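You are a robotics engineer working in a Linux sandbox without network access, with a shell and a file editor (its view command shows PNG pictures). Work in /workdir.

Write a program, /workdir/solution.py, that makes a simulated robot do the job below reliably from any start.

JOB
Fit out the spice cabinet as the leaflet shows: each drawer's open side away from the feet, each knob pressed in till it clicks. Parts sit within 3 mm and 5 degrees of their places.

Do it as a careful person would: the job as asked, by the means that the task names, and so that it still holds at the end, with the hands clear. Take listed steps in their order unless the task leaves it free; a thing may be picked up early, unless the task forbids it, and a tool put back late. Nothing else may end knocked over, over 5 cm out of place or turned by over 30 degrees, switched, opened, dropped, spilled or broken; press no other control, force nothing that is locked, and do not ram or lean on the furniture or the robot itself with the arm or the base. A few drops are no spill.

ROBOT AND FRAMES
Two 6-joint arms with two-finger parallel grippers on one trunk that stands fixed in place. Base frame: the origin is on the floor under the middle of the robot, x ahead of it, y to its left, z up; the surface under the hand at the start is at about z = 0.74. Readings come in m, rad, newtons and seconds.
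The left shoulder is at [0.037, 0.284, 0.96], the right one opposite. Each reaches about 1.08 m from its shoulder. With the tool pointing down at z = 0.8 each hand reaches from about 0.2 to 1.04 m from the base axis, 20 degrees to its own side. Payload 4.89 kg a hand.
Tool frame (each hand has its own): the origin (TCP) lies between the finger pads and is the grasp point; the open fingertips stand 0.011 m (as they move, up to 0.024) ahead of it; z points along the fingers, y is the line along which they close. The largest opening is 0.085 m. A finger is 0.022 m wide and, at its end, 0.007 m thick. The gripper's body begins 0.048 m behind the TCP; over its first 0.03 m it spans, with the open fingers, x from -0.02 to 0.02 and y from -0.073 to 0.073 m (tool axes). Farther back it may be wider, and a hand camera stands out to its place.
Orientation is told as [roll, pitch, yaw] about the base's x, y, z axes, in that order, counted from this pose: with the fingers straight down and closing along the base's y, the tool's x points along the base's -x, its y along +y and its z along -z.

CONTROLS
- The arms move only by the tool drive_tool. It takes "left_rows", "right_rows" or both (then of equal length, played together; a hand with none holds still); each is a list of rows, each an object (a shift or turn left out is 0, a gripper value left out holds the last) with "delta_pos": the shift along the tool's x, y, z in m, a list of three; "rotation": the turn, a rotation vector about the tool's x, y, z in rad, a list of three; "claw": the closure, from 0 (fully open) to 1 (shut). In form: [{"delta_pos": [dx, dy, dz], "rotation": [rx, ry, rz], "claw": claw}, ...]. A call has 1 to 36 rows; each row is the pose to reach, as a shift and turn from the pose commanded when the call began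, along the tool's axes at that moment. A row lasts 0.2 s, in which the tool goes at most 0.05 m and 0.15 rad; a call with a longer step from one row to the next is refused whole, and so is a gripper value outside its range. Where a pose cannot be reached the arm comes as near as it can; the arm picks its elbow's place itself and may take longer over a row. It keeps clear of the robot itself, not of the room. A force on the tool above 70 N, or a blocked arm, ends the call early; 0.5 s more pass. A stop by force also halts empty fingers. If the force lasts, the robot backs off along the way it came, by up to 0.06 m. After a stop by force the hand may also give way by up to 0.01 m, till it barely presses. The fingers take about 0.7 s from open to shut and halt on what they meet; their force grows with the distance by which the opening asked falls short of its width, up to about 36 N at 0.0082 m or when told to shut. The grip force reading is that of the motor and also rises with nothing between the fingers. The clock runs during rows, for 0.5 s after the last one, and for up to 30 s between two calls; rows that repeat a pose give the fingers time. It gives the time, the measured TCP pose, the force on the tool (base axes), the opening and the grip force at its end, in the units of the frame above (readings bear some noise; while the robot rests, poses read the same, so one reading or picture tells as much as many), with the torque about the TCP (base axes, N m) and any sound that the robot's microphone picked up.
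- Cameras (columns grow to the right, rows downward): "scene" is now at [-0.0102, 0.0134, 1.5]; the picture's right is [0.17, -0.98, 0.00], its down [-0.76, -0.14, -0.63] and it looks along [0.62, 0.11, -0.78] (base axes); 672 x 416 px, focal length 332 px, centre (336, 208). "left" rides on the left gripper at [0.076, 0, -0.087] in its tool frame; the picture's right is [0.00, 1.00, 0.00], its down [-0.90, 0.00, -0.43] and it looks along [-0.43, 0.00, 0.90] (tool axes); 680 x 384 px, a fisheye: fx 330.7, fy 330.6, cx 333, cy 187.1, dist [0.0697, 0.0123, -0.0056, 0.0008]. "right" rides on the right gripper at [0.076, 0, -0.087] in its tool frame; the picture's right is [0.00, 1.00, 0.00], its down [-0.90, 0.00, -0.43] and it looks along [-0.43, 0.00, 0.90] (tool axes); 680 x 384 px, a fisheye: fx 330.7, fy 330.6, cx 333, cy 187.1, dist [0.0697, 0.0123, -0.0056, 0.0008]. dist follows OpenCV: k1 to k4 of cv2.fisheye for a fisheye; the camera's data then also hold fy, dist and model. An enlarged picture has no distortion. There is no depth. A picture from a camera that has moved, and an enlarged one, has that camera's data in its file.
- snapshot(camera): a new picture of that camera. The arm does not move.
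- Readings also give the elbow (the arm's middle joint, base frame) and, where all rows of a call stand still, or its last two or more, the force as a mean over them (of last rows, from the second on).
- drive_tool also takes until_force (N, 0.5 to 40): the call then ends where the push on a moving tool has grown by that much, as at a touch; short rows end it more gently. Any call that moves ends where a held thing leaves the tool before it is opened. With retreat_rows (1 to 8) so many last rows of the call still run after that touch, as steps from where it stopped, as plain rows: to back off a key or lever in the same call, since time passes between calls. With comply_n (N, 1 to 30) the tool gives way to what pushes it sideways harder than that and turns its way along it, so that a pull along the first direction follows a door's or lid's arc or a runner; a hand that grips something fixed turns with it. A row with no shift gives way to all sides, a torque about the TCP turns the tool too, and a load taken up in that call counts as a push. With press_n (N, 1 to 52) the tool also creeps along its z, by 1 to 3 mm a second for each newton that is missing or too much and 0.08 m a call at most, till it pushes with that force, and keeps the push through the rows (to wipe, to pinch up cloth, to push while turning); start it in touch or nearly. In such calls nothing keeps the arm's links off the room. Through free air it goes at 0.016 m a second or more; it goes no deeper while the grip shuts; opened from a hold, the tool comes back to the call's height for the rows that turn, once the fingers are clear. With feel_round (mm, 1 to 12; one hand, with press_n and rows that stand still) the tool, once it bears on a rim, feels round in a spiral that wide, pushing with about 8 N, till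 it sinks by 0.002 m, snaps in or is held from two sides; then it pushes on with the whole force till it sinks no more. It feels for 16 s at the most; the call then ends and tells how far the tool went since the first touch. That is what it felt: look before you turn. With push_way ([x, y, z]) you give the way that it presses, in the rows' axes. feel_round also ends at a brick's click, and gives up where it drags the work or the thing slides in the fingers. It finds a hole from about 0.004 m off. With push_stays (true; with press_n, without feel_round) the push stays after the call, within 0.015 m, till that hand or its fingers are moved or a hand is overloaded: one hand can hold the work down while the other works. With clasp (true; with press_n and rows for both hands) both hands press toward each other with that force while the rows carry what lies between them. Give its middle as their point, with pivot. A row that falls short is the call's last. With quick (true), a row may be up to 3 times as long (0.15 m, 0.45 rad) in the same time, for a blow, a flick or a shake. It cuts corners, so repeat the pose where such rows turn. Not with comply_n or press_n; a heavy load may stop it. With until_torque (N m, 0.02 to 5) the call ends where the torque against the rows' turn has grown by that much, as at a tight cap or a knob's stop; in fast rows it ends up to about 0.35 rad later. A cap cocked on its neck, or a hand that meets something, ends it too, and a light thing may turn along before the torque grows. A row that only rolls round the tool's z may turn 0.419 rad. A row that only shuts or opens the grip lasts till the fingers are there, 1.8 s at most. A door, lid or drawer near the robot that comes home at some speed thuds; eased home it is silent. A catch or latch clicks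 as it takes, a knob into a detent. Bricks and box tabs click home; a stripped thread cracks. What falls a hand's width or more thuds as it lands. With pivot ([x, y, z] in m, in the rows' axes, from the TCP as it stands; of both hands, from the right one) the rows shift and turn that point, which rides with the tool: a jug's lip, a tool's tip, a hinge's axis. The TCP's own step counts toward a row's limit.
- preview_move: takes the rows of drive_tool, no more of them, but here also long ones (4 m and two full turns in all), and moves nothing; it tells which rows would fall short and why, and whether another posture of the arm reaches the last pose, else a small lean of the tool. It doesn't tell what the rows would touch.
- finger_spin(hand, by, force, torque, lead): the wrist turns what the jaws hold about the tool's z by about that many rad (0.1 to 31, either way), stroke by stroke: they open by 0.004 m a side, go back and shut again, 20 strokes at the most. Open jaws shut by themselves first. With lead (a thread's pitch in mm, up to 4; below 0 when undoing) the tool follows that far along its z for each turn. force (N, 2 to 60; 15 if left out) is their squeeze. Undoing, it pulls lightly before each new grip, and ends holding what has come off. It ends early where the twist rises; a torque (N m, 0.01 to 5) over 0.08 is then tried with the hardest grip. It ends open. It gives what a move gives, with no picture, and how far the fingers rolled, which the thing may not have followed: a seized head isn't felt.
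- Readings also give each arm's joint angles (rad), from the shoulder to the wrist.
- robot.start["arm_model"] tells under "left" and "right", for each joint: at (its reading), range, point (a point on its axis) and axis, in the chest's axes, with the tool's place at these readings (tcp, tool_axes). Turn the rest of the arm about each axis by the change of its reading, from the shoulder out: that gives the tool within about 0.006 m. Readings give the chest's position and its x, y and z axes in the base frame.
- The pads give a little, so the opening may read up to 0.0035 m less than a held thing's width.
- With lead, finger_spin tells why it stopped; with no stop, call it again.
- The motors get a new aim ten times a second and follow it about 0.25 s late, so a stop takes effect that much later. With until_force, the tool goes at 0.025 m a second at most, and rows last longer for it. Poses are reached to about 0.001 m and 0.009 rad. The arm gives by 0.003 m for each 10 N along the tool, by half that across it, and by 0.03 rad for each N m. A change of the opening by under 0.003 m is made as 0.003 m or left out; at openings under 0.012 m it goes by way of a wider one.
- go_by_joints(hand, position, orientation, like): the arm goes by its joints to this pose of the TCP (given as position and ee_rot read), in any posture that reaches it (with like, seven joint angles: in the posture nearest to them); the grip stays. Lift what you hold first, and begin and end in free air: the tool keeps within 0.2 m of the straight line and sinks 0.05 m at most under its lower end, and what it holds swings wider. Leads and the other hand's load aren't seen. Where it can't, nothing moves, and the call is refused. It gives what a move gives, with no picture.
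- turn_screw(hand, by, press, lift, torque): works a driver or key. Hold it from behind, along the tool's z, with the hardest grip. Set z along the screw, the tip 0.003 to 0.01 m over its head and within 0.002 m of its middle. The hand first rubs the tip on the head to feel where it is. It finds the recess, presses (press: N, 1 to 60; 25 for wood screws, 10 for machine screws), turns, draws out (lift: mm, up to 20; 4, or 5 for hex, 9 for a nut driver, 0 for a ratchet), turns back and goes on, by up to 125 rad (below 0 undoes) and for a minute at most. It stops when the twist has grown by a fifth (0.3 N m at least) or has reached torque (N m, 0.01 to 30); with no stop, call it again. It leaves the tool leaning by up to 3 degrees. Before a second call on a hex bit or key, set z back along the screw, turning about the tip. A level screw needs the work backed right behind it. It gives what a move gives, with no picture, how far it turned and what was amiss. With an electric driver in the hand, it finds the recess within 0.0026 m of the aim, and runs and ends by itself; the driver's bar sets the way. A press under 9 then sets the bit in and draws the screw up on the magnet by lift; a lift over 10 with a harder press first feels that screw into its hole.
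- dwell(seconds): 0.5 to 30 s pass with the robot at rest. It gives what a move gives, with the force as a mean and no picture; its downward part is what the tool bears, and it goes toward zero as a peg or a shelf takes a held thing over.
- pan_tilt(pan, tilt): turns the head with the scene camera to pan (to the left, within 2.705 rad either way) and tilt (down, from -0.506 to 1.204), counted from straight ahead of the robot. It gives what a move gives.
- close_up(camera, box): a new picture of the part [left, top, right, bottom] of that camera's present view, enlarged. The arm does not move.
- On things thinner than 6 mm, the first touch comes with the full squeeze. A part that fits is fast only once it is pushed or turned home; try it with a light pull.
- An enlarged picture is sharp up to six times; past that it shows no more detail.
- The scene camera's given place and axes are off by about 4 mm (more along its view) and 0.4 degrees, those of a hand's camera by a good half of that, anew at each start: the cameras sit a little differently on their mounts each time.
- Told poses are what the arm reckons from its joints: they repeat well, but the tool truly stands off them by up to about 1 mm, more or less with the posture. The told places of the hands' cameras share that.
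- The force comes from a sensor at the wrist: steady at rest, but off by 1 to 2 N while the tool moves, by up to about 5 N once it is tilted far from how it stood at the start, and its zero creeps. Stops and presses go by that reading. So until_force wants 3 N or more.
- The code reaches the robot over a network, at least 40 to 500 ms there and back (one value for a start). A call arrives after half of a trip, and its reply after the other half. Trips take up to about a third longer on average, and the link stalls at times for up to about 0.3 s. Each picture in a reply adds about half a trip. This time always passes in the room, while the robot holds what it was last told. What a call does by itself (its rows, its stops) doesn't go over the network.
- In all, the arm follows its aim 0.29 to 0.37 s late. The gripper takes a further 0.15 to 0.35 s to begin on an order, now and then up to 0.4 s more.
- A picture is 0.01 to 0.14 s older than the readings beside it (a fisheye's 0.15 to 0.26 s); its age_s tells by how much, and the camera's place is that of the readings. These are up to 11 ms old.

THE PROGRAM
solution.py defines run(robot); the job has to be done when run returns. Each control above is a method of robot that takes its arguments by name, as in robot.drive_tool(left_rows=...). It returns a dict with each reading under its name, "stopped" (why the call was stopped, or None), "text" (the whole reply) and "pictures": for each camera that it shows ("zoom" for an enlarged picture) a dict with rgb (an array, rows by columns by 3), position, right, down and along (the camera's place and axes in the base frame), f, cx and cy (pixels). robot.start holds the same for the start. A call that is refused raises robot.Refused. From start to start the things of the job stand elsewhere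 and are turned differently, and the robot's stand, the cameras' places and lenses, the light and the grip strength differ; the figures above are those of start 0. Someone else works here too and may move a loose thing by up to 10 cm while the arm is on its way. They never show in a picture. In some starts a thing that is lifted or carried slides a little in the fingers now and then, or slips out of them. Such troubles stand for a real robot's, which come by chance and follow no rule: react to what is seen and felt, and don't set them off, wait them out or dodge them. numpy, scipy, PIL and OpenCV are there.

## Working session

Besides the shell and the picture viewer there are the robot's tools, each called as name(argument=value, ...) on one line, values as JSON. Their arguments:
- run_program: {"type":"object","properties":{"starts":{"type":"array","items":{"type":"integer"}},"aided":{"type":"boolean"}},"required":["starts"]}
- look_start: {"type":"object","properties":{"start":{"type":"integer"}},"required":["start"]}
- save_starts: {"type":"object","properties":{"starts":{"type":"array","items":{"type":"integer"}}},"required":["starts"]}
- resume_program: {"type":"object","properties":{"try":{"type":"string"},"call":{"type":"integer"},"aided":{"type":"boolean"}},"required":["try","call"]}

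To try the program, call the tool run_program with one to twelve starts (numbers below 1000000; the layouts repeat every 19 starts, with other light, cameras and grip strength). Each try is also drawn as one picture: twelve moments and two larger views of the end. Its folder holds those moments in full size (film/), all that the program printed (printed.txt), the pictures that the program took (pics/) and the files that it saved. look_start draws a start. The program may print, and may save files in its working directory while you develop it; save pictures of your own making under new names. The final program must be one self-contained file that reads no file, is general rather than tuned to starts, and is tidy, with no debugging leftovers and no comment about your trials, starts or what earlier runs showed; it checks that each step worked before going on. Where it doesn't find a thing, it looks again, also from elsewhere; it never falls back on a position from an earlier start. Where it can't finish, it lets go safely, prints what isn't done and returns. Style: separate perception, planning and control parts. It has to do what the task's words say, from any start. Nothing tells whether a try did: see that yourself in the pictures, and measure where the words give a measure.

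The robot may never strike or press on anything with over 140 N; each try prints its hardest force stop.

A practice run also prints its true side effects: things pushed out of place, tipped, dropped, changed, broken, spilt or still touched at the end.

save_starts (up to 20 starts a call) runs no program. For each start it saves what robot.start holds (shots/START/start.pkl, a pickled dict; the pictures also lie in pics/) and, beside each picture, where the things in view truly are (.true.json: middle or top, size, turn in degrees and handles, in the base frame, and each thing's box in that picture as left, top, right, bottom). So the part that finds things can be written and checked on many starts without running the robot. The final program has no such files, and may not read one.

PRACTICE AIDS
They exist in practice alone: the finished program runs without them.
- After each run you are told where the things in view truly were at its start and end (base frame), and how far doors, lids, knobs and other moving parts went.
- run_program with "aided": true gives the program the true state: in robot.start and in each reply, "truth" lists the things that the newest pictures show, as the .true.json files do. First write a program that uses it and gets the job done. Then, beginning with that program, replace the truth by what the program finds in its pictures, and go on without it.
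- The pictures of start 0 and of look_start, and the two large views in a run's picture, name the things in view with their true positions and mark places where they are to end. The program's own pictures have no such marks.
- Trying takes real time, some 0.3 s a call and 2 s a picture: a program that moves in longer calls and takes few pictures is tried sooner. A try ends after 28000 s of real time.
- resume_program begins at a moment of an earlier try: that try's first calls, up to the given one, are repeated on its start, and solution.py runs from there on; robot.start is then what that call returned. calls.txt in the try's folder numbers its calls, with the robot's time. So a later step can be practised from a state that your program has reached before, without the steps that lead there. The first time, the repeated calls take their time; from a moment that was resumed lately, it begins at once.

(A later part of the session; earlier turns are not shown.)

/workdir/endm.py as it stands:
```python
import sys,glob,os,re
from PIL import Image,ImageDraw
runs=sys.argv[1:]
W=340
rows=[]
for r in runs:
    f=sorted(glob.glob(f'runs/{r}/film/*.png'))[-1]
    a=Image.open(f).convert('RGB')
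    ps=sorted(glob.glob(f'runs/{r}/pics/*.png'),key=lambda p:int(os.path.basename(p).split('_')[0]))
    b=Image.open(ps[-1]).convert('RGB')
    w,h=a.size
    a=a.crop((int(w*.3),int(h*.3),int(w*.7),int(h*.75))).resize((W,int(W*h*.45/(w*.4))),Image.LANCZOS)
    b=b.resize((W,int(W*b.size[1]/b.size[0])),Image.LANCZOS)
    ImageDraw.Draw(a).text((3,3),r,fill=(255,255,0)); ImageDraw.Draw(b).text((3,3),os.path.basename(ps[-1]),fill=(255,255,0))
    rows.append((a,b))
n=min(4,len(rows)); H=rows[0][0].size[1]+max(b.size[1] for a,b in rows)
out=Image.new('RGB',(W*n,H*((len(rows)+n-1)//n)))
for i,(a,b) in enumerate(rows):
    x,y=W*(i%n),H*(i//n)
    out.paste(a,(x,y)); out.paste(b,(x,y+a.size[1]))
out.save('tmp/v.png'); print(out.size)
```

View /workdir/tmp/v.png

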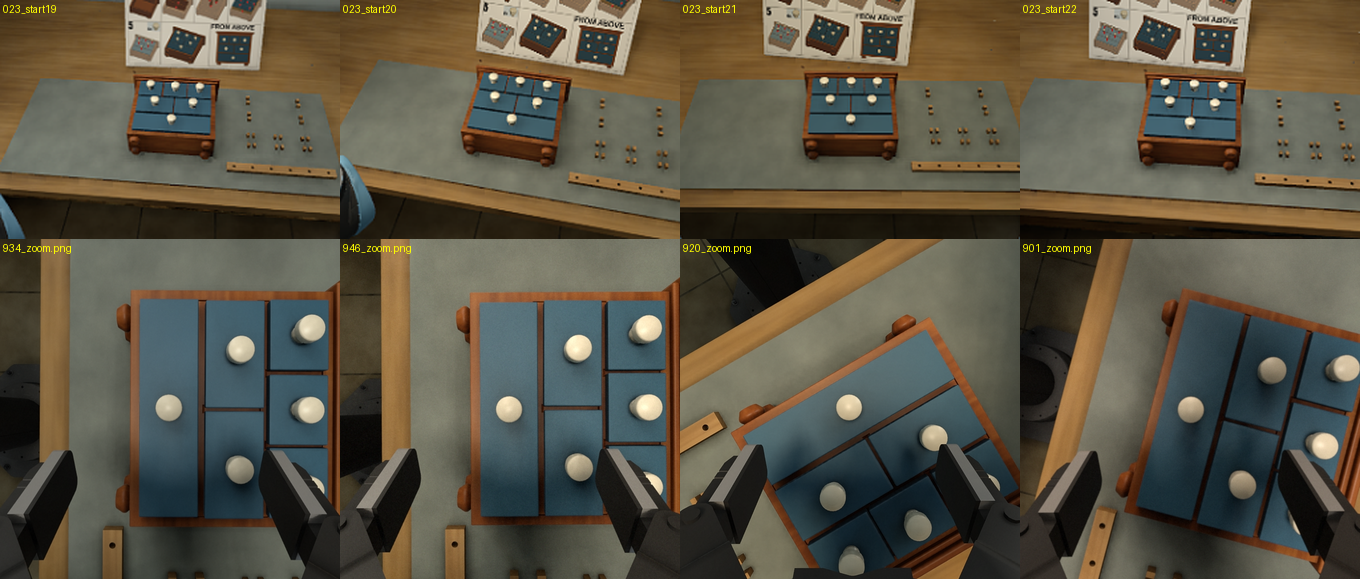

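run_program(starts=[23,24,25,26,27,28])

```text
start 23: the program ran to its end; ended at 1694 s after 930 calls; force stops 0; side effects: none; picture: runs/024_start23/film.png
truly, at the start (base frame, m): three-groove shelf middle [0.735, -0.275, 0.784], turned -90.0 degrees; one-groove shelf middle [0.675, -0.275, 0.784], turned -90.0 degrees; partition middle [0.595, -0.205, 0.784], turned -90.0 degrees; partition middle [0.595, -0.275, 0.784], turned -90.0 degrees; partition middle [0.595, -0.345, 0.784], turned -90.0 degrees; small spice drawer middle [0.725, 0.368, 0.787], turned -90.0 degrees; small spice drawer middle [0.725, 0.275, 0.787], turned -90.0 degrees; small spice drawer middle [0.808, 0.079, 0.784], turned -164.0 degrees; medium spice drawer middle [0.625, 0.34, 0.787], turned -90.0 degrees; medium spice drawer middle [0.611, 0.218, 0.787], turned 47.0 degrees; long spice drawer middle [0.479, 0.304, 0.787], turned -103.0 degrees; peg knob middle [0.465, -0.018, 0.76], turned 52.0 degrees; peg knob middle [0.606, -0.163, 0.76], turned 11.0 degrees; peg knob middle [0.49, -0.173, 0.761], turned -168.0 degrees; peg knob middle [0.555, -0.159, 0.76], turned 45.0 degrees; peg knob middle [0.538, -0.331, 0.76], turned 23.0 degrees
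truly, at the end (base frame, m): three-groove shelf middle [0.658, 0.0, 0.79], turned -90.0 degrees; one-groove shelf middle [0.602, 0.0, 0.79], turned -90.0 degrees; partition middle [0.686, -0.031, 0.79], turned -90.0 degrees; partition middle [0.63, 0.001, 0.79], turned 90.0 degrees; partition middle [0.687, 0.032, 0.79], turned -90.0 degrees; small spice drawer middle [0.687, 0.064, 0.795], turned -90.0 degrees; small spice drawer middle [0.686, -0.063, 0.795], turned -90.0 degrees; small spice drawer middle [0.686, 0.0, 0.795], turned -90.0 degrees; medium spice drawer middle [0.631, -0.047, 0.795], turned -90.0 degrees; medium spice drawer middle [0.63, 0.049, 0.795], turned -90.0 degrees; long spice drawer middle [0.575, 0.001, 0.795], turned -90.0 degrees; peg knob middle [0.63, 0.049, 0.841], turned 116.0 degrees; peg knob middle [0.686, -0.063, 0.841], turned 171.0 degrees; peg knob middle [0.631, -0.047, 0.841], turned -123.0 degrees; peg knob middle [0.687, 0.064, 0.841], turned -52.0 degrees; peg knob middle [0.686, 0.0, 0.841], turned -143.0 degrees
the one-groove shelf has slipped
the knob has slipped
the knob is not where it was seen
The cabinet is fitted out.

start 24: the program ran to its end; ended at 1386 s after 850 calls; force stops 0; side effects: none; picture: runs/024_start24/film.png
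truly, at the start (base frame, m): three-groove shelf middle [0.585, -0.275, 0.784], turned -90.0 degrees; one-groove shelf middle [0.525, -0.275, 0.784], turned -90.0 degrees; partition middle [0.445, -0.205, 0.784], turned -90.0 degrees; partition middle [0.445, -0.275, 0.784], turned -90.0 degrees; partition middle [0.445, -0.345, 0.784], turned -90.0 degrees; small spice drawer middle [0.575, 0.368, 0.787], turned -90.0 degrees; small spice drawer middle [0.575, 0.275, 0.787], turned -90.0 degrees; small spice drawer middle [0.666, 0.07, 0.778], turned -95.0 degrees; medium spice drawer middle [0.475, 0.34, 0.787], turned -90.0 degrees; medium spice drawer middle [0.475, 0.21, 0.787], turned -90.0 degrees; long spice drawer middle [0.375, 0.265, 0.787], turned -90.0 degrees; peg knob middle [0.336, -0.098, 0.76], turned 72.0 degrees; peg knob middle [0.492, -0.158, 0.76], turned -114.0 degrees; peg knob middle [0.442, -0.152, 0.76], turned 152.0 degrees; peg knob middle [0.408, -0.237, 0.76], turned 97.0 degrees; peg knob middle [0.389, -0.334, 0.76], turned 4.0 degrees
truly, at the end (base frame, m): three-groove shelf middle [0.508, 0.0, 0.79], turned -90.0 degrees; one-groove shelf middle [0.452, 0.0, 0.79], turned -90.0 degrees; partition middle [0.536, -0.032, 0.79], turned 90.0 degrees; partition middle [0.536, 0.032, 0.79], turned -90.0 degrees; partition middle [0.481, 0.0, 0.79], turned -90.0 degrees; small spice drawer middle [0.536, 0.0, 0.795], turned -90.0 degrees; small spice drawer middle [0.536, 0.064, 0.795], turned -90.0 degrees; small spice drawer middle [0.536, -0.064, 0.795], turned -90.0 degrees; medium spice drawer middle [0.48, -0.048, 0.795], turned -90.0 degrees; medium spice drawer middle [0.48, 0.048, 0.795], turned -90.0 degrees; long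 spice drawer middle [0.424, -0.001, 0.795], turned -90.0 degrees; peg knob middle [0.424, -0.001, 0.841], turned -96.0 degrees; peg knob middle [0.536, -0.064, 0.841], turned 75.0 degrees; peg knob middle [0.48, 0.048, 0.841], turned 68.0 degrees; peg knob middle [0.536, 0.0, 0.841], turned -18.0 degrees; peg knob middle [0.536, 0.064, 0.841], turned -36.0 degrees
The cabinet is fitted out.

start 25: the program ran to its end; ended at 1481 s after 842 calls; force stops 0; side effects: none; picture: runs/024_start25/film.png
truly, at the start (base frame, m): three-groove shelf middle [0.685, -0.275, 0.784], turned -90.0 degrees; one-groove shelf middle [0.625, -0.275, 0.784], turned -90.0 degrees; partition middle [0.545, -0.205, 0.784], turned -90.0 degrees; partition middle [0.545, -0.275, 0.784], turned -90.0 degrees; partition middle [0.545, -0.345, 0.784], turned -90.0 degrees; small spice drawer middle [0.635, 0.372, 0.787], turned -2.0 degrees; small spice drawer middle [0.649, 0.278, 0.787], turned -109.0 degrees; small spice drawer middle [0.77, 0.058, 0.781], turned -64.0 degrees; medium spice drawer middle [0.425, 0.324, 0.787], turned -92.0 degrees; medium spice drawer middle [0.551, 0.204, 0.787], turned 167.0 degrees; long spice drawer middle [0.423, 0.168, 0.787], turned -85.0 degrees; peg knob middle [0.439, -0.169, 0.76], turned 64.0 degrees; peg knob middle [0.489, -0.222, 0.76], turned 127.0 degrees; peg knob middle [0.412, -0.235, 0.76], turned 78.0 degrees; peg knob middle [0.572, -0.143, 0.76], turned 20.0 degrees; peg knob middle [0.726, -0.269, 0.76], turned 30.0 degrees
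truly, at the end (base frame, m): three-groove shelf middle [0.608, 0.001, 0.79], turned -90.0 degrees; one-groove shelf middle [0.552, 0.0, 0.79], turned -90.0 degrees; partition middle [0.637, -0.032, 0.79], turned -90.0 degrees; partition middle [0.58, 0.0, 0.79], turned -90.0 degrees; partition middle [0.636, 0.032, 0.79], turned 90.0 degrees; small spice drawer middle [0.636, -0.064, 0.795], turned -90.0 degrees; small spice drawer middle [0.636, 0.0, 0.795], turned -90.0 degrees; small spice drawer middle [0.636, 0.064, 0.795], turned -90.0 degrees; medium spice drawer middle [0.581, -0.048, 0.795], turned -90.0 degrees; medium spice drawer middle [0.581, 0.048, 0.795], turned -90.0 degrees; long spice drawer middle [0.524, 0.0, 0.795], turned -90.0 degrees; peg knob middle [0.524, 0.0, 0.841], turned 5.0 degrees; peg knob middle [0.581, -0.048, 0.841], turned -22.0 degrees; peg knob middle [0.636, 0.0, 0.841], turned -27.0 degrees; peg knob middle [0.581, 0.048, 0.841], turned -54.0 degrees; peg knob middle [0.636, -0.064, 0.841], turned 5.0 degrees
the fingers met something on their way to the knob
The cabinet is fitted out.

start 26: the program ran to its end; ended at 1598 s after 949 calls; force stops 0; side effects: none; picture: runs/024_start26/film.png
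truly, at the start (base frame, m): three-groove shelf middle [0.735, -0.225, 0.784], turned -90.0 degrees; one-groove shelf middle [0.675, -0.225, 0.784], turned -90.0 degrees; partition middle [0.595, -0.155, 0.784], turned -90.0 degrees; partition middle [0.595, -0.225, 0.784], turned -90.0 degrees; partition middle [0.595, -0.295, 0.784], turned -90.0 degrees; small spice drawer middle [0.695, 0.42, 0.787], turned 101.0 degrees; small spice drawer middle [0.725, 0.325, 0.787], turned -90.0 degrees; small spice drawer middle [0.786, 0.034, 0.787], turned -118.0 degrees; medium spice drawer middle [0.625, 0.39, 0.787], turned -90.0 degrees; medium spice drawer middle [0.625, 0.26, 0.787], turned -90.0 degrees; long spice drawer middle [0.472, 0.245, 0.787], turned 93.0 degrees; peg knob middle [0.672, -0.1, 0.76], turned -56.0 degrees; peg knob middle [0.492, -0.009, 0.76], turned 49.0 degrees; peg knob middle [0.577, -0.196, 0.76], turned -105.0 degrees; peg knob middle [0.479, -0.151, 0.76], turned 11.0 degrees; peg knob middle [0.597, -0.105, 0.76], turned -29.0 degrees
truly, at the end (base frame, m): three-groove shelf middle [0.659, 0.05, 0.79], turned -90.0 degrees; one-groove shelf middle [0.603, 0.05, 0.79], turned -90.0 degrees; partition middle [0.63, 0.05, 0.79], turned -90.0 degrees; partition middle [0.686, 0.018, 0.79], turned -90.0 degrees; partition middle [0.686, 0.082, 0.79], turned -90.0 degrees; small spice drawer middle [0.686, 0.114, 0.795], turned -90.0 degrees; small spice drawer middle [0.686, -0.014, 0.795], turned -90.0 degrees; small spice drawer middle [0.686, 0.05, 0.795], turned -90.0 degrees; medium spice drawer middle [0.63, 0.002, 0.795], turned -90.0 degrees; medium spice drawer middle [0.631, 0.097, 0.795], turned -90.0 degrees;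 long spice drawer middle [0.575, 0.051, 0.795], turned -90.0 degrees; peg knob middle [0.686, -0.014, 0.841], turned -54.0 degrees; peg knob middle [0.631, 0.097, 0.841], turned -150.0 degrees; peg knob middle [0.63, 0.002, 0.841], turned -54.0 degrees; peg knob middle [0.575, 0.051, 0.841], turned 149.0 degrees; peg knob middle [0.686, 0.05, 0.841], turned -150.0 degrees
the long drawer is no longer where it was
the fingers met something on their way to the knob
the fingers met something on their way to the knob
The cabinet is fitted out.

start 27: the program ran to its end; ended at 1546 s after 904 calls; force stops 0; side effects: none; picture: runs/024_start27/film.png
truly, at the start (base frame, m): three-groove shelf middle [0.735, -0.225, 0.784], turned -90.0 degrees; one-groove shelf middle [0.675, -0.225, 0.784], turned -90.0 degrees; partition middle [0.595, -0.155, 0.784], turned -90.0 degrees; partition middle [0.595, -0.225, 0.784], turned -90.0 degrees; partition middle [0.595, -0.295, 0.784], turned -90.0 degrees; small spice drawer middle [0.698, 0.426, 0.787], turned 110.0 degrees; small spice drawer middle [0.725, 0.325, 0.787], turned -90.0 degrees; small spice drawer middle [0.78, 0.125, 0.787], turned -77.0 degrees; medium spice drawer middle [0.625, 0.39, 0.787], turned -90.0 degrees; medium spice drawer middle [0.632, 0.241, 0.787], turned 31.0 degrees; long spice drawer middle [0.483, 0.254, 0.787], turned -90.0 degrees; peg knob middle [0.466, -0.104, 0.76], turned 9.0 degrees; peg knob middle [0.487, -0.224, 0.76], turned 81.0 degrees; peg knob middle [0.489, -0.025, 0.76], turned 32.0 degrees; peg knob middle [0.588, -0.183, 0.76], turned -12.0 degrees; peg knob middle [0.51, -0.288, 0.767], turned -90.0 degrees
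truly, at the end (base frame, m): three-groove shelf middle [0.658, 0.05, 0.79], turned -90.0 degrees; one-groove shelf middle [0.602, 0.05, 0.79], turned -90.0 degrees; partition middle [0.631, 0.05, 0.79], turned -90.0 degrees; partition middle [0.687, 0.018, 0.79], turned -90.0 degrees; partition middle [0.687, 0.082, 0.79], turned -90.0 degrees; small spice drawer middle [0.686, 0.114, 0.795], turned -90.0 degrees; small spice drawer middle [0.687, -0.014, 0.795], turned -90.0 degrees; small spice drawer middle [0.686, 0.05, 0.795], turned -90.0 degrees; medium spice drawer middle [0.631, 0.098, 0.795], turned -90.0 degrees; medium spice drawer middle [0.631, 0.002, 0.795], turned -90.0 degrees; long spice drawer middle [0.574, 0.051, 0.795], turned -90.0 degrees; peg knob middle [0.686, 0.114, 0.841], turned 16.0 degrees; peg knob middle [0.631, 0.098, 0.841], turned -81.0 degrees; peg knob middle [0.574, 0.051, 0.841], turned 13.0 degrees; peg knob middle [0.631, 0.002, 0.841], turned 165.0 degrees; peg knob middle [0.687, -0.014, 0.841], turned -107.0 degrees
the small drawer has slipped
the long drawer has slipped
the long drawer is no longer where it was
the long drawer has slipped
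the knob has slipped
The cabinet is fitted out.

start 28: the program ran to its end; ended at 1591 s after 889 calls; force stops 0; side effects: none; picture: runs/024_start28/film.png
truly, at the start (base frame, m): three-groove shelf middle [0.585, -0.125, 0.784], turned -90.0 degrees; one-groove shelf middle [0.525, -0.125, 0.784], turned -90.0 degrees; partition middle [0.445, -0.055, 0.784], turned -90.0 degrees; partition middle [0.445, -0.125, 0.784], turned -90.0 degrees; partition middle [0.445, -0.195, 0.784], turned -90.0 degrees; small spice drawer middle [0.575, 0.518, 0.787], turned -90.0 degrees; small spice drawer middle [0.547, 0.417, 0.787], turned 107.0 degrees; small spice drawer middle [0.675, 0.24, 0.769], turned -178.0 degrees; medium spice drawer middle [0.475, 0.49, 0.787], turned -90.0 degrees; medium spice drawer middle [0.475, 0.36, 0.787], turned -90.0 degrees; long spice drawer middle [0.336, 0.443, 0.787], turned 61.0 degrees; peg knob middle [0.339, 0.182, 0.76], turned -2.0 degrees; peg knob middle [0.331, 0.081, 0.76], turned 38.0 degrees; peg knob middle [0.434, -0.089, 0.76], turned -13.0 degrees; peg knob middle [0.316, -0.166, 0.76], turned -54.0 degrees; peg knob middle [0.385, -0.048, 0.76], turned -97.0 degrees
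truly, at the end (base frame, m): three-groove shelf middle [0.508, 0.15, 0.79], turned -90.0 degrees; one-groove shelf middle [0.452, 0.15, 0.79], turned -90.0 degrees; partition middle [0.536, 0.182, 0.79], turned 90.0 degrees; partition middle [0.481, 0.15, 0.79], turned -90.0 degrees; partition middle [0.537, 0.118, 0.79], turned -90.0 degrees; small spice drawer middle [0.536, 0.213, 0.795], turned -90.0 degrees; small spice drawer middle [0.536, 0.086, 0.795], turned -90.0 degrees; small spice drawer middle [0.537, 0.15, 0.795], turned -90.0 degrees; medium spice drawer middle [0.48, 0.102, 0.795], turned -90.0 degrees; medium spice drawer middle [0.48, 0.198, 0.795], turned -90.0 degrees; long spice drawer middle [0.424, 0.149, 0.795], turned -90.0 degrees; peg knob middle [0.537, 0.15, 0.841], turned -47.0 degrees; peg knob middle [0.424, 0.149, 0.841], turned -18.0 degrees; peg knob middle [0.48, 0.102, 0.841], turned -123.0 degrees; peg knob middle [0.48, 0.198, 0.841], turned -75.0 degrees; peg knob middle [0.536, 0.213, 0.841], turned -21.0 degrees
the three-groove shelf has slipped
the small drawer is no longer where it was
The cabinet is fitted out.
```

```bash
cd /workdir; python3 endm.py 024_start23 024_start24 024_start25 024_start26 024_start27 024_start28
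```

```text
(1360, 1158)
```

View /workdir/tmp/v.png

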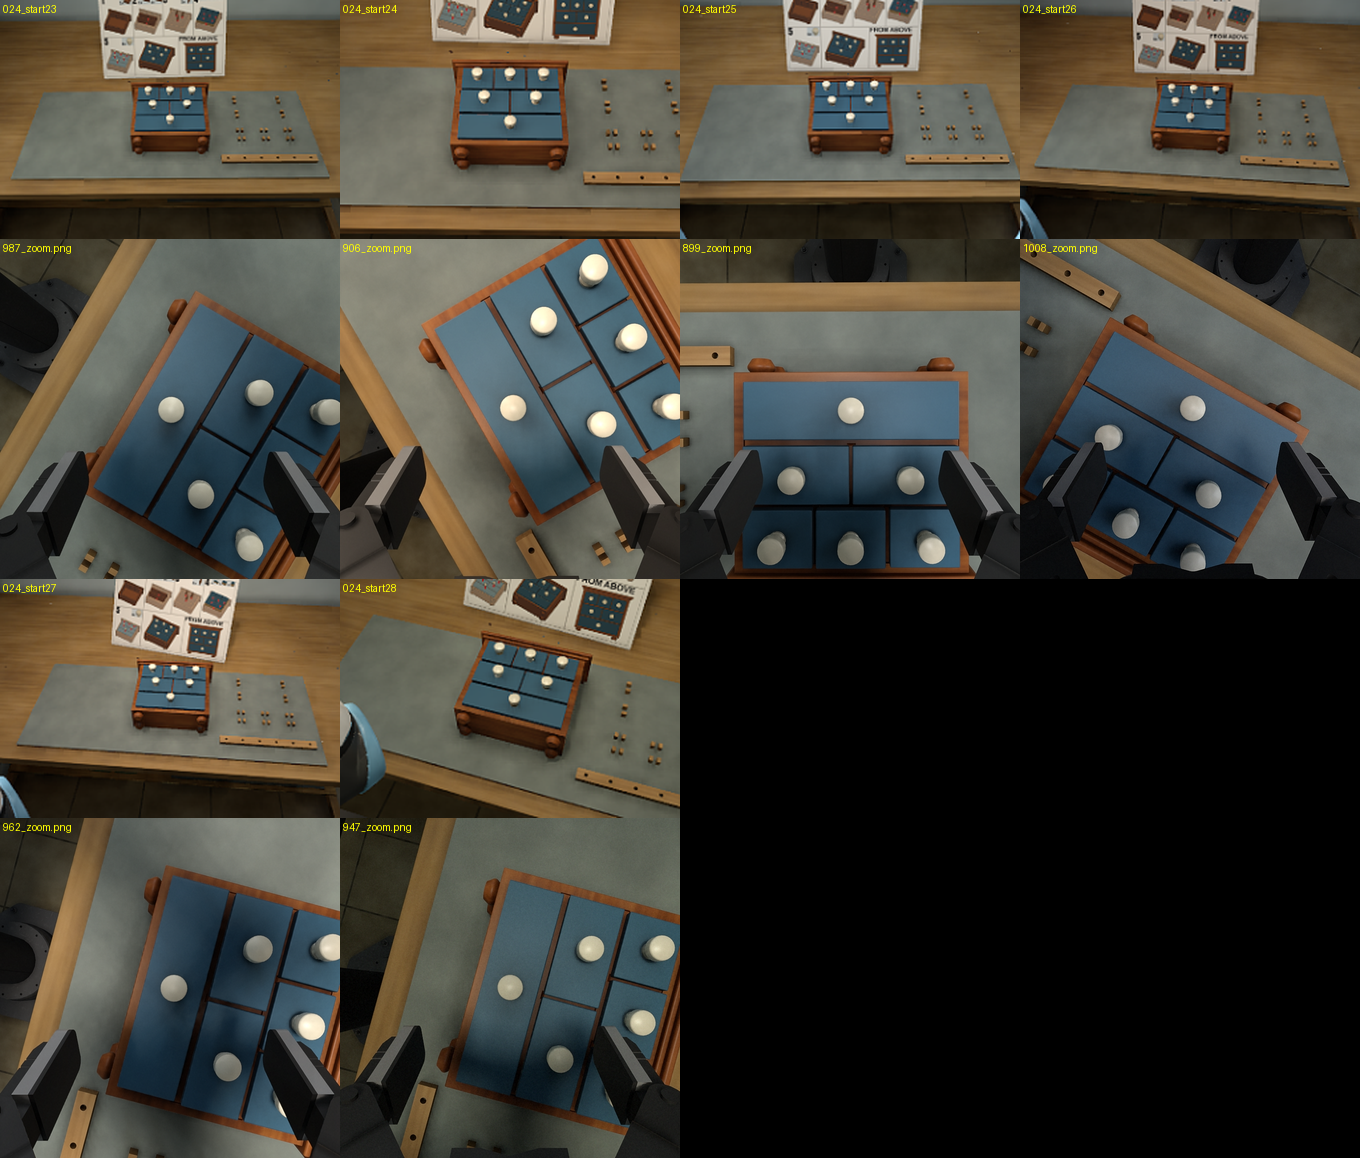

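run_program(starts=[29,30,31,32,33,34,35,36,37])

```text
start 29: the program ran to its end; ended at 1467 s after 839 calls; force stops 0; side effects: none; picture: runs/025_start29/film.png
truly, at the start (base frame, m): three-groove shelf middle [0.635, -0.325, 0.784], turned -90.0 degrees; one-groove shelf middle [0.575, -0.325, 0.784], turned -90.0 degrees; partition middle [0.495, -0.255, 0.784], turned -90.0 degrees; partition middle [0.495, -0.325, 0.784], turned -90.0 degrees; partition middle [0.495, -0.395, 0.784], turned -90.0 degrees; small spice drawer middle [0.625, 0.318, 0.787], turned -90.0 degrees; small spice drawer middle [0.606, 0.233, 0.787], turned -81.0 degrees; small spice drawer middle [0.724, -0.085, 0.78], turned -72.0 degrees; medium spice drawer middle [0.525, 0.29, 0.787], turned -90.0 degrees; medium spice drawer middle [0.378, 0.278, 0.787], turned 104.0 degrees; long spice drawer middle [0.458, 0.283, 0.787], turned 93.0 degrees; peg knob middle [0.386, -0.154, 0.76], turned -168.0 degrees; peg knob middle [0.468, -0.224, 0.76], turned 118.0 degrees; peg knob middle [0.438, -0.337, 0.76], turned -128.0 degrees; peg knob middle [0.364, -0.34, 0.76], turned 11.0 degrees; peg knob middle [0.41, -0.388, 0.767], turned -90.0 degrees
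truly, at the end (base frame, m): three-groove shelf middle [0.559, -0.05, 0.79], turned -90.0 degrees; one-groove shelf middle [0.503, -0.05, 0.79], turned -90.0 degrees; partition middle [0.587, -0.082, 0.79], turned -90.0 degrees; partition middle [0.532, -0.05, 0.79], turned -90.0 degrees; partition middle [0.588, -0.018, 0.79], turned -90.0 degrees; small spice drawer middle [0.587, 0.014, 0.795], turned -90.0 degrees; small spice drawer middle [0.587, -0.114, 0.795], turned -90.0 degrees; small spice drawer middle [0.588, -0.049, 0.795], turned -90.0 degrees; medium spice drawer middle [0.531, -0.001, 0.795], turned -91.0 degrees; medium spice drawer middle [0.531, -0.097, 0.795], turned -90.0 degrees; long spice drawer middle [0.476, -0.05, 0.795], turned -90.0 degrees; peg knob middle [0.476, -0.05, 0.841], turned -58.0 degrees; peg knob middle [0.531, -0.001, 0.841], turned 113.0 degrees; peg knob middle [0.531, -0.097, 0.841], turned -135.0 degrees; peg knob middle [0.587, 0.014, 0.841], turned -53.0 degrees; peg knob middle [0.587, -0.114, 0.841], turned 51.0 degrees
the medium drawer is no longer where it was
The cabinet is fitted out.

start 30: the program ran to its end; ended at 1373 s after 820 calls; force stops 0; side effects: none; picture: runs/025_start30/film.png
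truly, at the start (base frame, m): three-groove shelf middle [0.635, -0.275, 0.784], turned -90.0 degrees; one-groove shelf middle [0.575, -0.275, 0.784], turned -90.0 degrees; partition middle [0.495, -0.205, 0.784], turned -90.0 degrees; partition middle [0.495, -0.275, 0.784], turned -90.0 degrees; partition middle [0.495, -0.345, 0.784], turned -90.0 degrees; small spice drawer middle [0.625, 0.368, 0.787], turned -90.0 degrees; small spice drawer middle [0.625, 0.275, 0.787], turned -90.0 degrees; small spice drawer middle [0.686, 0.183, 0.787], turned -103.0 degrees; medium spice drawer middle [0.515, 0.327, 0.787], turned -163.0 degrees; medium spice drawer middle [0.564, 0.19, 0.787], turned 15.0 degrees; long spice drawer middle [0.367, 0.13, 0.787], turned 80.0 degrees; peg knob middle [0.437, -0.29, 0.76], turned 65.0 degrees; peg knob middle [0.372, -0.155, 0.76], turned -147.0 degrees; peg knob middle [0.372, -0.095, 0.76], turned -161.0 degrees; peg knob middle [0.45, -0.238, 0.76], turned -59.0 degrees; peg knob middle [0.365, -0.305, 0.76], turned -44.0 degrees
truly, at the end (base frame, m): three-groove shelf middle [0.558, 0.0, 0.79], turned -90.0 degrees; one-groove shelf middle [0.502, 0.0, 0.79], turned -90.0 degrees; partition middle [0.586, 0.032, 0.79], turned 90.0 degrees; partition middle [0.53, 0.0, 0.79], turned 90.0 degrees; partition middle [0.587, -0.032, 0.79], turned -90.0 degrees; small spice drawer middle [0.587, -0.064, 0.795], turned -90.0 degrees; small spice drawer middle [0.586, 0.0, 0.795], turned -90.0 degrees; small spice drawer middle [0.586, 0.063, 0.795], turned -90.0 degrees; medium spice drawer middle [0.53, -0.049, 0.796], turned -90.0 degrees; medium spice drawer middle [0.53, 0.048, 0.796], turned -90.0 degrees; long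 spice drawer middle [0.474, 0.001, 0.796], turned -90.0 degrees; peg knob middle [0.587, -0.064, 0.841], turned -173.0 degrees; peg knob middle [0.53, 0.048, 0.841], turned -95.0 degrees; peg knob middle [0.474, 0.001, 0.841], turned 55.0 degrees; peg knob middle [0.586, 0.0, 0.841], turned -86.0 degrees; peg knob middle [0.586, 0.063, 0.841], turned -11.0 degrees
the small drawer has slipped
The cabinet is fitted out.

start 31: the program ran to its end; ended at 1491 s after 816 calls; force stops 0; side effects: none; picture: runs/025_start31/film.png
truly, at the start (base frame, m): three-groove shelf middle [0.735, -0.225, 0.784], turned -90.0 degrees; one-groove shelf middle [0.675, -0.225, 0.784], turned -90.0 degrees; partition middle [0.595, -0.155, 0.784], turned -90.0 degrees; partition middle [0.595, -0.225, 0.784], turned -90.0 degrees; partition middle [0.595, -0.295, 0.784], turned -90.0 degrees; small spice drawer middle [0.725, 0.418, 0.787], turned -90.0 degrees; small spice drawer middle [0.725, 0.325, 0.787], turned -90.0 degrees; small spice drawer middle [0.803, 0.048, 0.784], turned 11.0 degrees; medium spice drawer middle [0.625, 0.39, 0.787], turned -90.0 degrees; medium spice drawer middle [0.541, 0.211, 0.787], turned -177.0 degrees; long spice drawer middle [0.494, 0.354, 0.787], turned 63.0 degrees; peg knob middle [0.48, 0.076, 0.76], turned 1.0 degrees; peg knob middle [0.644, -0.118, 0.76], turned 9.0 degrees; peg knob middle [0.482, -0.221, 0.76], turned -12.0 degrees; peg knob middle [0.47, -0.032, 0.76], turned 15.0 degrees; peg knob middle [0.607, -0.188, 0.76], turned -109.0 degrees
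truly, at the end (base frame, m): three-groove shelf middle [0.658, 0.05, 0.79], turned -90.0 degrees; one-groove shelf middle [0.602, 0.05, 0.79], turned -90.0 degrees; partition middle [0.687, 0.018, 0.79], turned -90.0 degrees; partition middle [0.63, 0.05, 0.79], turned 90.0 degrees; partition middle [0.687, 0.082, 0.79], turned -90.0 degrees; small spice drawer middle [0.687, -0.015, 0.795], turned -90.0 degrees; small spice drawer middle [0.687, 0.114, 0.795], turned -90.0 degrees; small spice drawer middle [0.686, 0.049, 0.795], turned -90.0 degrees; medium spice drawer middle [0.63, 0.002, 0.795], turned -90.0 degrees; medium spice drawer middle [0.63, 0.098, 0.795], turned -90.0 degrees; long spice drawer middle [0.574, 0.05, 0.795], turned -90.0 degrees; peg knob middle [0.63, 0.002, 0.841], turned 45.0 degrees; peg knob middle [0.574, 0.05, 0.841], turned -23.0 degrees; peg knob middle [0.686, 0.049, 0.841], turned -24.0 degrees; peg knob middle [0.63, 0.098, 0.841], turned -38.0 degrees; peg knob middle [0.687, 0.114, 0.841], turned -38.0 degrees
the fingers did not get hold of the knob
The cabinet is fitted out.

start 32: the program ran to its end; ended at 1495 s after 896 calls; force stops 0; side effects: none; picture: runs/025_start32/film.png
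truly, at the start (base frame, m): three-groove shelf middle [0.635, -0.175, 0.784], turned -90.0 degrees; one-groove shelf middle [0.575, -0.175, 0.784], turned -90.0 degrees; partition middle [0.495, -0.105, 0.784], turned -90.0 degrees; partition middle [0.495, -0.175, 0.784], turned -90.0 degrees; partition middle [0.495, -0.245, 0.784], turned -90.0 degrees; small spice drawer middle [0.625, 0.468, 0.787], turned -90.0 degrees; small spice drawer middle [0.625, 0.375, 0.787], turned -90.0 degrees; small spice drawer middle [0.625, 0.282, 0.787], turned -90.0 degrees; medium spice drawer middle [0.525, 0.44, 0.787], turned -90.0 degrees; medium spice drawer middle [0.525, 0.31, 0.787], turned -90.0 degrees; long spice drawer middle [0.425, 0.365, 0.787], turned -90.0 degrees; peg knob middle [0.36, 0.022, 0.76], turned -34.0 degrees; peg knob middle [0.371, 0.148, 0.76], turned 56.0 degrees; peg knob middle [0.399, -0.024, 0.758], turned 96.0 degrees; peg knob middle [0.41, -0.193, 0.767], turned -90.0 degrees; peg knob middle [0.516, -0.055, 0.76], turned -41.0 degrees
truly, at the end (base frame, m): three-groove shelf middle [0.558, 0.1, 0.79], turned -90.0 degrees; one-groove shelf middle [0.502, 0.1, 0.79], turned -90.0 degrees; partition middle [0.586, 0.132, 0.79], turned 90.0 degrees; partition middle [0.586, 0.068, 0.79], turned -90.0 degrees; partition middle [0.53, 0.1, 0.79], turned 90.0 degrees; small spice drawer middle [0.587, 0.1, 0.795], turned -90.0 degrees; small spice drawer middle [0.586, 0.036, 0.795], turned -90.0 degrees; small spice drawer middle [0.586, 0.164, 0.795], turned -90.0 degrees; medium spice drawer middle [0.531, 0.052, 0.795], turned -90.0 degrees; medium spice drawer middle [0.531, 0.148, 0.795], turned -90.0 degrees; long spice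 drawer middle [0.474, 0.1, 0.795], turned -90.0 degrees; peg knob middle [0.531, 0.052, 0.841], turned -123.0 degrees; peg knob middle [0.474, 0.1, 0.841], turned 70.0 degrees; peg knob middle [0.587, 0.1, 0.841], turned -31.0 degrees; peg knob middle [0.586, 0.036, 0.841], turned -60.0 degrees; peg knob middle [0.586, 0.164, 0.841], turned -80.0 degrees
the knob has slipped
The cabinet is fitted out.

start 33: the program ran to its end; ended at 1462 s after 853 calls; force stops 0; side effects: none; picture: runs/025_start33/film.png
truly, at the start (base frame, m): three-groove shelf middle [0.635, -0.225, 0.784], turned -90.0 degrees; one-groove shelf middle [0.575, -0.225, 0.784], turned -90.0 degrees; partition middle [0.495, -0.155, 0.784], turned -90.0 degrees; partition middle [0.495, -0.225, 0.784], turned -90.0 degrees; partition middle [0.495, -0.295, 0.784], turned -90.0 degrees; small spice drawer middle [0.625, 0.418, 0.787], turned -90.0 degrees; small spice drawer middle [0.625, 0.325, 0.787], turned -90.0 degrees; small spice drawer middle [0.708, 0.231, 0.785], turned -34.0 degrees; medium spice drawer middle [0.504, 0.377, 0.787], turned -78.0 degrees; medium spice drawer middle [0.525, 0.26, 0.787], turned -90.0 degrees; long spice drawer middle [0.373, 0.354, 0.787], turned 98.0 degrees; peg knob middle [0.365, -0.029, 0.76], turned -42.0 degrees; peg knob middle [0.492, -0.12, 0.76], turned 125.0 degrees; peg knob middle [0.377, -0.201, 0.76], turned 44.0 degrees; peg knob middle [0.37, -0.081, 0.76], turned -38.0 degrees; peg knob middle [0.468, -0.198, 0.76], turned -15.0 degrees
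truly, at the end (base frame, m): three-groove shelf middle [0.558, 0.05, 0.79], turned -90.0 degrees; one-groove shelf middle [0.502, 0.051, 0.79], turned -90.0 degrees; partition middle [0.586, 0.082, 0.79], turned 90.0 degrees; partition middle [0.53, 0.05, 0.79], turned 90.0 degrees; partition middle [0.586, 0.018, 0.79], turned 90.0 degrees; small spice drawer middle [0.586, 0.114, 0.795], turned -91.0 degrees; small spice drawer middle [0.586, -0.014, 0.795], turned -90.0 degrees; small spice drawer middle [0.586, 0.05, 0.795], turned -90.0 degrees; medium spice drawer middle [0.53, 0.098, 0.795], turned -90.0 degrees; medium spice drawer middle [0.53, 0.002, 0.795], turned -90.0 degrees; long spice drawer middle [0.475, 0.051, 0.795], turned -90.0 degrees; peg knob middle [0.586, -0.014, 0.841], turned -34.0 degrees; peg knob middle [0.586, 0.114, 0.841], turned -45.0 degrees; peg knob middle [0.53, 0.002, 0.841], turned -21.0 degrees; peg knob middle [0.53, 0.098, 0.841], turned 67.0 degrees; peg knob middle [0.586, 0.05, 0.841], turned 131.0 degrees
the knob has slipped
The cabinet is fitted out.

start 34: the program ran to its end; ended at 1356 s after 814 calls; force stops 0; side effects: none; picture: runs/025_start34/film.png
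truly, at the start (base frame, m): three-groove shelf middle [0.685, -0.225, 0.784], turned -90.0 degrees; one-groove shelf middle [0.625, -0.225, 0.784], turned -90.0 degrees; partition middle [0.545, -0.155, 0.784], turned -90.0 degrees; partition middle [0.545, -0.225, 0.784], turned -90.0 degrees; partition middle [0.545, -0.295, 0.784], turned -90.0 degrees; small spice drawer middle [0.675, 0.418, 0.787], turned -90.0 degrees; small spice drawer middle [0.675, 0.325, 0.787], turned -90.0 degrees; small spice drawer middle [0.759, 0.264, 0.784], turned -32.0 degrees; medium spice drawer middle [0.575, 0.39, 0.787], turned -90.0 degrees; medium spice drawer middle [0.575, 0.26, 0.787], turned -90.0 degrees; long spice drawer middle [0.48, 0.345, 0.787], turned 106.0 degrees; peg knob middle [0.424, -0.027, 0.76], turned -64.0 degrees; peg knob middle [0.6, -0.101, 0.76], turned 44.0 degrees; peg knob middle [0.417, -0.281, 0.76], turned 107.0 degrees; peg knob middle [0.489, -0.163, 0.76], turned -15.0 degrees; peg knob middle [0.479, -0.369, 0.76], turned 20.0 degrees
truly, at the end (base frame, m): three-groove shelf middle [0.608, 0.05, 0.79], turned -90.0 degrees; one-groove shelf middle [0.552, 0.05, 0.79], turned -90.0 degrees; partition middle [0.637, 0.082, 0.79], turned -90.0 degrees; partition middle [0.636, 0.018, 0.79], turned 90.0 degrees; partition middle [0.58, 0.05, 0.79], turned 90.0 degrees; small spice drawer middle [0.636, 0.114, 0.795], turned -90.0 degrees; small spice drawer middle [0.637, -0.014, 0.795], turned -90.0 degrees; small spice drawer middle [0.636, 0.05, 0.795], turned -90.0 degrees; medium spice drawer middle [0.58, 0.002, 0.795], turned -90.0 degrees; medium spice drawer middle [0.581, 0.098, 0.795], turned -90.0 degrees; long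 spice drawer middle [0.525, 0.051, 0.795], turned -90.0 degrees; peg knob middle [0.581, 0.098, 0.841], turned -99.0 degrees; peg knob middle [0.58, 0.002, 0.841], turned 158.0 degrees; peg knob middle [0.525, 0.051, 0.841], turned -127.0 degrees; peg knob middle [0.637, -0.014, 0.841], turned 172.0 degrees; peg knob middle [0.636, 0.05, 0.841], turned -39.0 degrees
the knob is not where it was seen
The cabinet is fitted out.

start 35: the program ran to its end; ended at 2127 s after 1157 calls; force stops 0; side effects: none; picture: runs/025_start35/film.png
truly, at the start (base frame, m): three-groove shelf middle [0.635, -0.325, 0.784], turned -90.0 degrees; one-groove shelf middle [0.575, -0.325, 0.784], turned -90.0 degrees; partition middle [0.495, -0.255, 0.784], turned -90.0 degrees; partition middle [0.495, -0.325, 0.784], turned -90.0 degrees; partition middle [0.495, -0.395, 0.784], turned -90.0 degrees; small spice drawer middle [0.625, 0.318, 0.787], turned -90.0 degrees; small spice drawer middle [0.625, 0.225, 0.787], turned -90.0 degrees; small spice drawer middle [0.719, 0.211, 0.783], turned 168.0 degrees; medium spice drawer middle [0.483, 0.275, 0.787], turned -31.0 degrees; medium spice drawer middle [0.535, 0.157, 0.787], turned -74.0 degrees; long spice drawer middle [0.362, 0.239, 0.787], turned 82.0 degrees; peg knob middle [0.391, -0.068, 0.76], turned -27.0 degrees; peg knob middle [0.368, -0.272, 0.76], turned -83.0 degrees; peg knob middle [0.367, -0.109, 0.76], turned 78.0 degrees; peg knob middle [0.437, -0.302, 0.76], turned 61.0 degrees; peg knob middle [0.373, -0.326, 0.76], turned 110.0 degrees
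truly, at the end (base frame, m): three-groove shelf middle [0.559, -0.049, 0.79], turned -90.0 degrees; one-groove shelf middle [0.503, -0.049, 0.79], turned -90.0 degrees; partition middle [0.587, -0.017, 0.79], turned -90.0 degrees; partition middle [0.53, -0.048, 0.79], turned -90.0 degrees; partition middle [0.587, -0.081, 0.79], turned -90.0 degrees; small spice drawer middle [0.587, -0.112, 0.795], turned -90.0 degrees; small spice drawer middle [0.586, 0.015, 0.795], turned -90.0 degrees; small spice drawer middle [0.586, -0.048, 0.795], turned -90.0 degrees; medium spice drawer middle [0.531, -0.096, 0.795], turned -90.0 degrees; medium spice drawer middle [0.53, -0.001, 0.795], turned -90.0 degrees; long spice drawer middle [0.475, -0.049, 0.795], turned -90.0 degrees; peg knob middle [0.586, -0.048, 0.841], turned 97.0 degrees; peg knob middle [0.531, -0.096, 0.841], turned 43.0 degrees; peg knob middle [0.586, 0.015, 0.841], turned 90.0 degrees; peg knob middle [0.587, -0.112, 0.841], turned 65.0 degrees; peg knob middle [0.53, -0.001, 0.841], turned -113.0 degrees
the three-groove shelf has slipped
the small drawer has slipped
the knob has slipped
the knob has slipped
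The cabinet is fitted out.

start 36: the program ran to its end; ended at 1659 s after 892 calls; force stops 0; side effects: none; picture: runs/025_start36/film.png
truly, at the start (base frame, m): three-groove shelf middle [0.685, -0.225, 0.784], turned -90.0 degrees; one-groove shelf middle [0.625, -0.225, 0.784], turned -90.0 degrees; partition middle [0.545, -0.155, 0.784], turned -90.0 degrees; partition middle [0.545, -0.225, 0.784], turned -90.0 degrees; partition middle [0.545, -0.295, 0.784], turned -90.0 degrees; small spice drawer middle [0.675, 0.418, 0.787], turned -90.0 degrees; small spice drawer middle [0.675, 0.325, 0.787], turned -90.0 degrees; small spice drawer middle [0.759, 0.098, 0.784], turned 166.0 degrees; medium spice drawer middle [0.588, 0.374, 0.787], turned 2.0 degrees; medium spice drawer middle [0.563, 0.276, 0.787], turned -179.0 degrees; long spice drawer middle [0.42, 0.25, 0.787], turned 93.0 degrees; peg knob middle [0.612, -0.098, 0.76], turned 105.0 degrees; peg knob middle [0.418, -0.262, 0.76], turned 89.0 degrees; peg knob middle [0.532, -0.122, 0.76], turned -22.0 degrees; peg knob middle [0.424, 0.059, 0.76], turned 79.0 degrees; peg knob middle [0.486, -0.247, 0.76], turned -36.0 degrees
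truly, at the end (base frame, m): three-groove shelf middle [0.608, 0.051, 0.79], turned -90.0 degrees; one-groove shelf middle [0.552, 0.05, 0.79], turned -90.0 degrees; partition middle [0.636, 0.019, 0.79], turned -91.0 degrees; partition middle [0.636, 0.082, 0.79], turned -91.0 degrees; partition middle [0.58, 0.05, 0.79], turned 90.0 degrees; small spice drawer middle [0.636, -0.014, 0.795], turned -90.0 degrees; small spice drawer middle [0.636, 0.114, 0.795], turned -90.0 degrees; small spice drawer middle [0.636, 0.05, 0.795], turned -90.0 degrees; medium spice drawer middle [0.581, 0.002, 0.795], turned -90.0 degrees; medium spice drawer middle [0.58, 0.098, 0.795], turned -90.0 degrees; long spice drawer middle [0.524, 0.049, 0.795], turned -90.0 degrees; peg knob middle [0.636, 0.05, 0.841], turned -140.0 degrees; peg knob middle [0.524, 0.049, 0.841], turned -125.0 degrees; peg knob middle [0.636, -0.014, 0.841], turned -35.0 degrees; peg knob middle [0.58, 0.098, 0.841], turned -108.0 degrees; peg knob middle [0.581, 0.002, 0.841], turned -8.0 degrees
the knob has slipped
the knob has slipped
The cabinet is fitted out.

start 37: the program ran to its end; ended at 1413 s after 811 calls; force stops 0; side effects: none; picture: runs/025_start37/film.png
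truly, at the start (base frame, m): three-groove shelf middle [0.735, -0.175, 0.784], turned -90.0 degrees; one-groove shelf middle [0.675, -0.175, 0.784], turned -90.0 degrees; partition middle [0.595, -0.105, 0.784], turned -90.0 degrees; partition middle [0.595, -0.175, 0.784], turned -90.0 degrees; partition middle [0.595, -0.245, 0.784], turned -90.0 degrees; small spice drawer middle [0.694, 0.492, 0.787], turned -79.0 degrees; small spice drawer middle [0.725, 0.375, 0.787], turned -90.0 degrees; small spice drawer middle [0.822, 0.028, 0.785], turned -16.0 degrees; medium spice drawer middle [0.625, 0.44, 0.787], turned -90.0 degrees; medium spice drawer middle [0.625, 0.31, 0.787], turned -90.0 degrees; long spice drawer middle [0.543, 0.359, 0.787], turned 86.0 degrees; peg knob middle [0.483, -0.01, 0.76], turned 178.0 degrees; peg knob middle [0.592, -0.139, 0.76], turned 96.0 degrees; peg knob middle [0.471, -0.114, 0.76], turned 25.0 degrees; peg knob middle [0.537, -0.081, 0.76], turned 138.0 degrees; peg knob middle [0.46, -0.237, 0.76], turned -69.0 degrees
truly, at the end (base frame, m): three-groove shelf middle [0.658, 0.1, 0.79], turned -90.0 degrees; one-groove shelf middle [0.602, 0.1, 0.79], turned -90.0 degrees; partition middle [0.687, 0.132, 0.79], turned -90.0 degrees; partition middle [0.687, 0.068, 0.79], turned 90.0 degrees; partition middle [0.63, 0.1, 0.79], turned 90.0 degrees; small spice drawer middle [0.686, 0.036, 0.795], turned -90.0 degrees; small spice drawer middle [0.687, 0.164, 0.795], turned -90.0 degrees; small spice drawer middle [0.686, 0.1, 0.795], turned -90.0 degrees; medium spice drawer middle [0.63, 0.148, 0.795], turned -90.0 degrees; medium spice drawer middle [0.631, 0.052, 0.795], turned -90.0 degrees; long spice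 drawer middle [0.574, 0.1, 0.795], turned -90.0 degrees; peg knob middle [0.686, 0.036, 0.841], turned -48.0 degrees; peg knob middle [0.574, 0.1, 0.841], turned -75.0 degrees; peg knob middle [0.687, 0.164, 0.841], turned -89.0 degrees; peg knob middle [0.63, 0.148, 0.841], turned 0.0 degrees; peg knob middle [0.631, 0.052, 0.841], turned -125.0 degrees
The cabinet is fitted out.
```

```bash
cd /workdir; python3 endm.py 025_start29 025_start30 025_start31 025_start32 025_start33 025_start34 025_start35 025_start36; cp tmp/v.png tmp/v1.png; python3 endm.py 025_start37; cp tmp/v.png tmp/v2.png
```

```text
(1360, 1158)
(340, 579)
```

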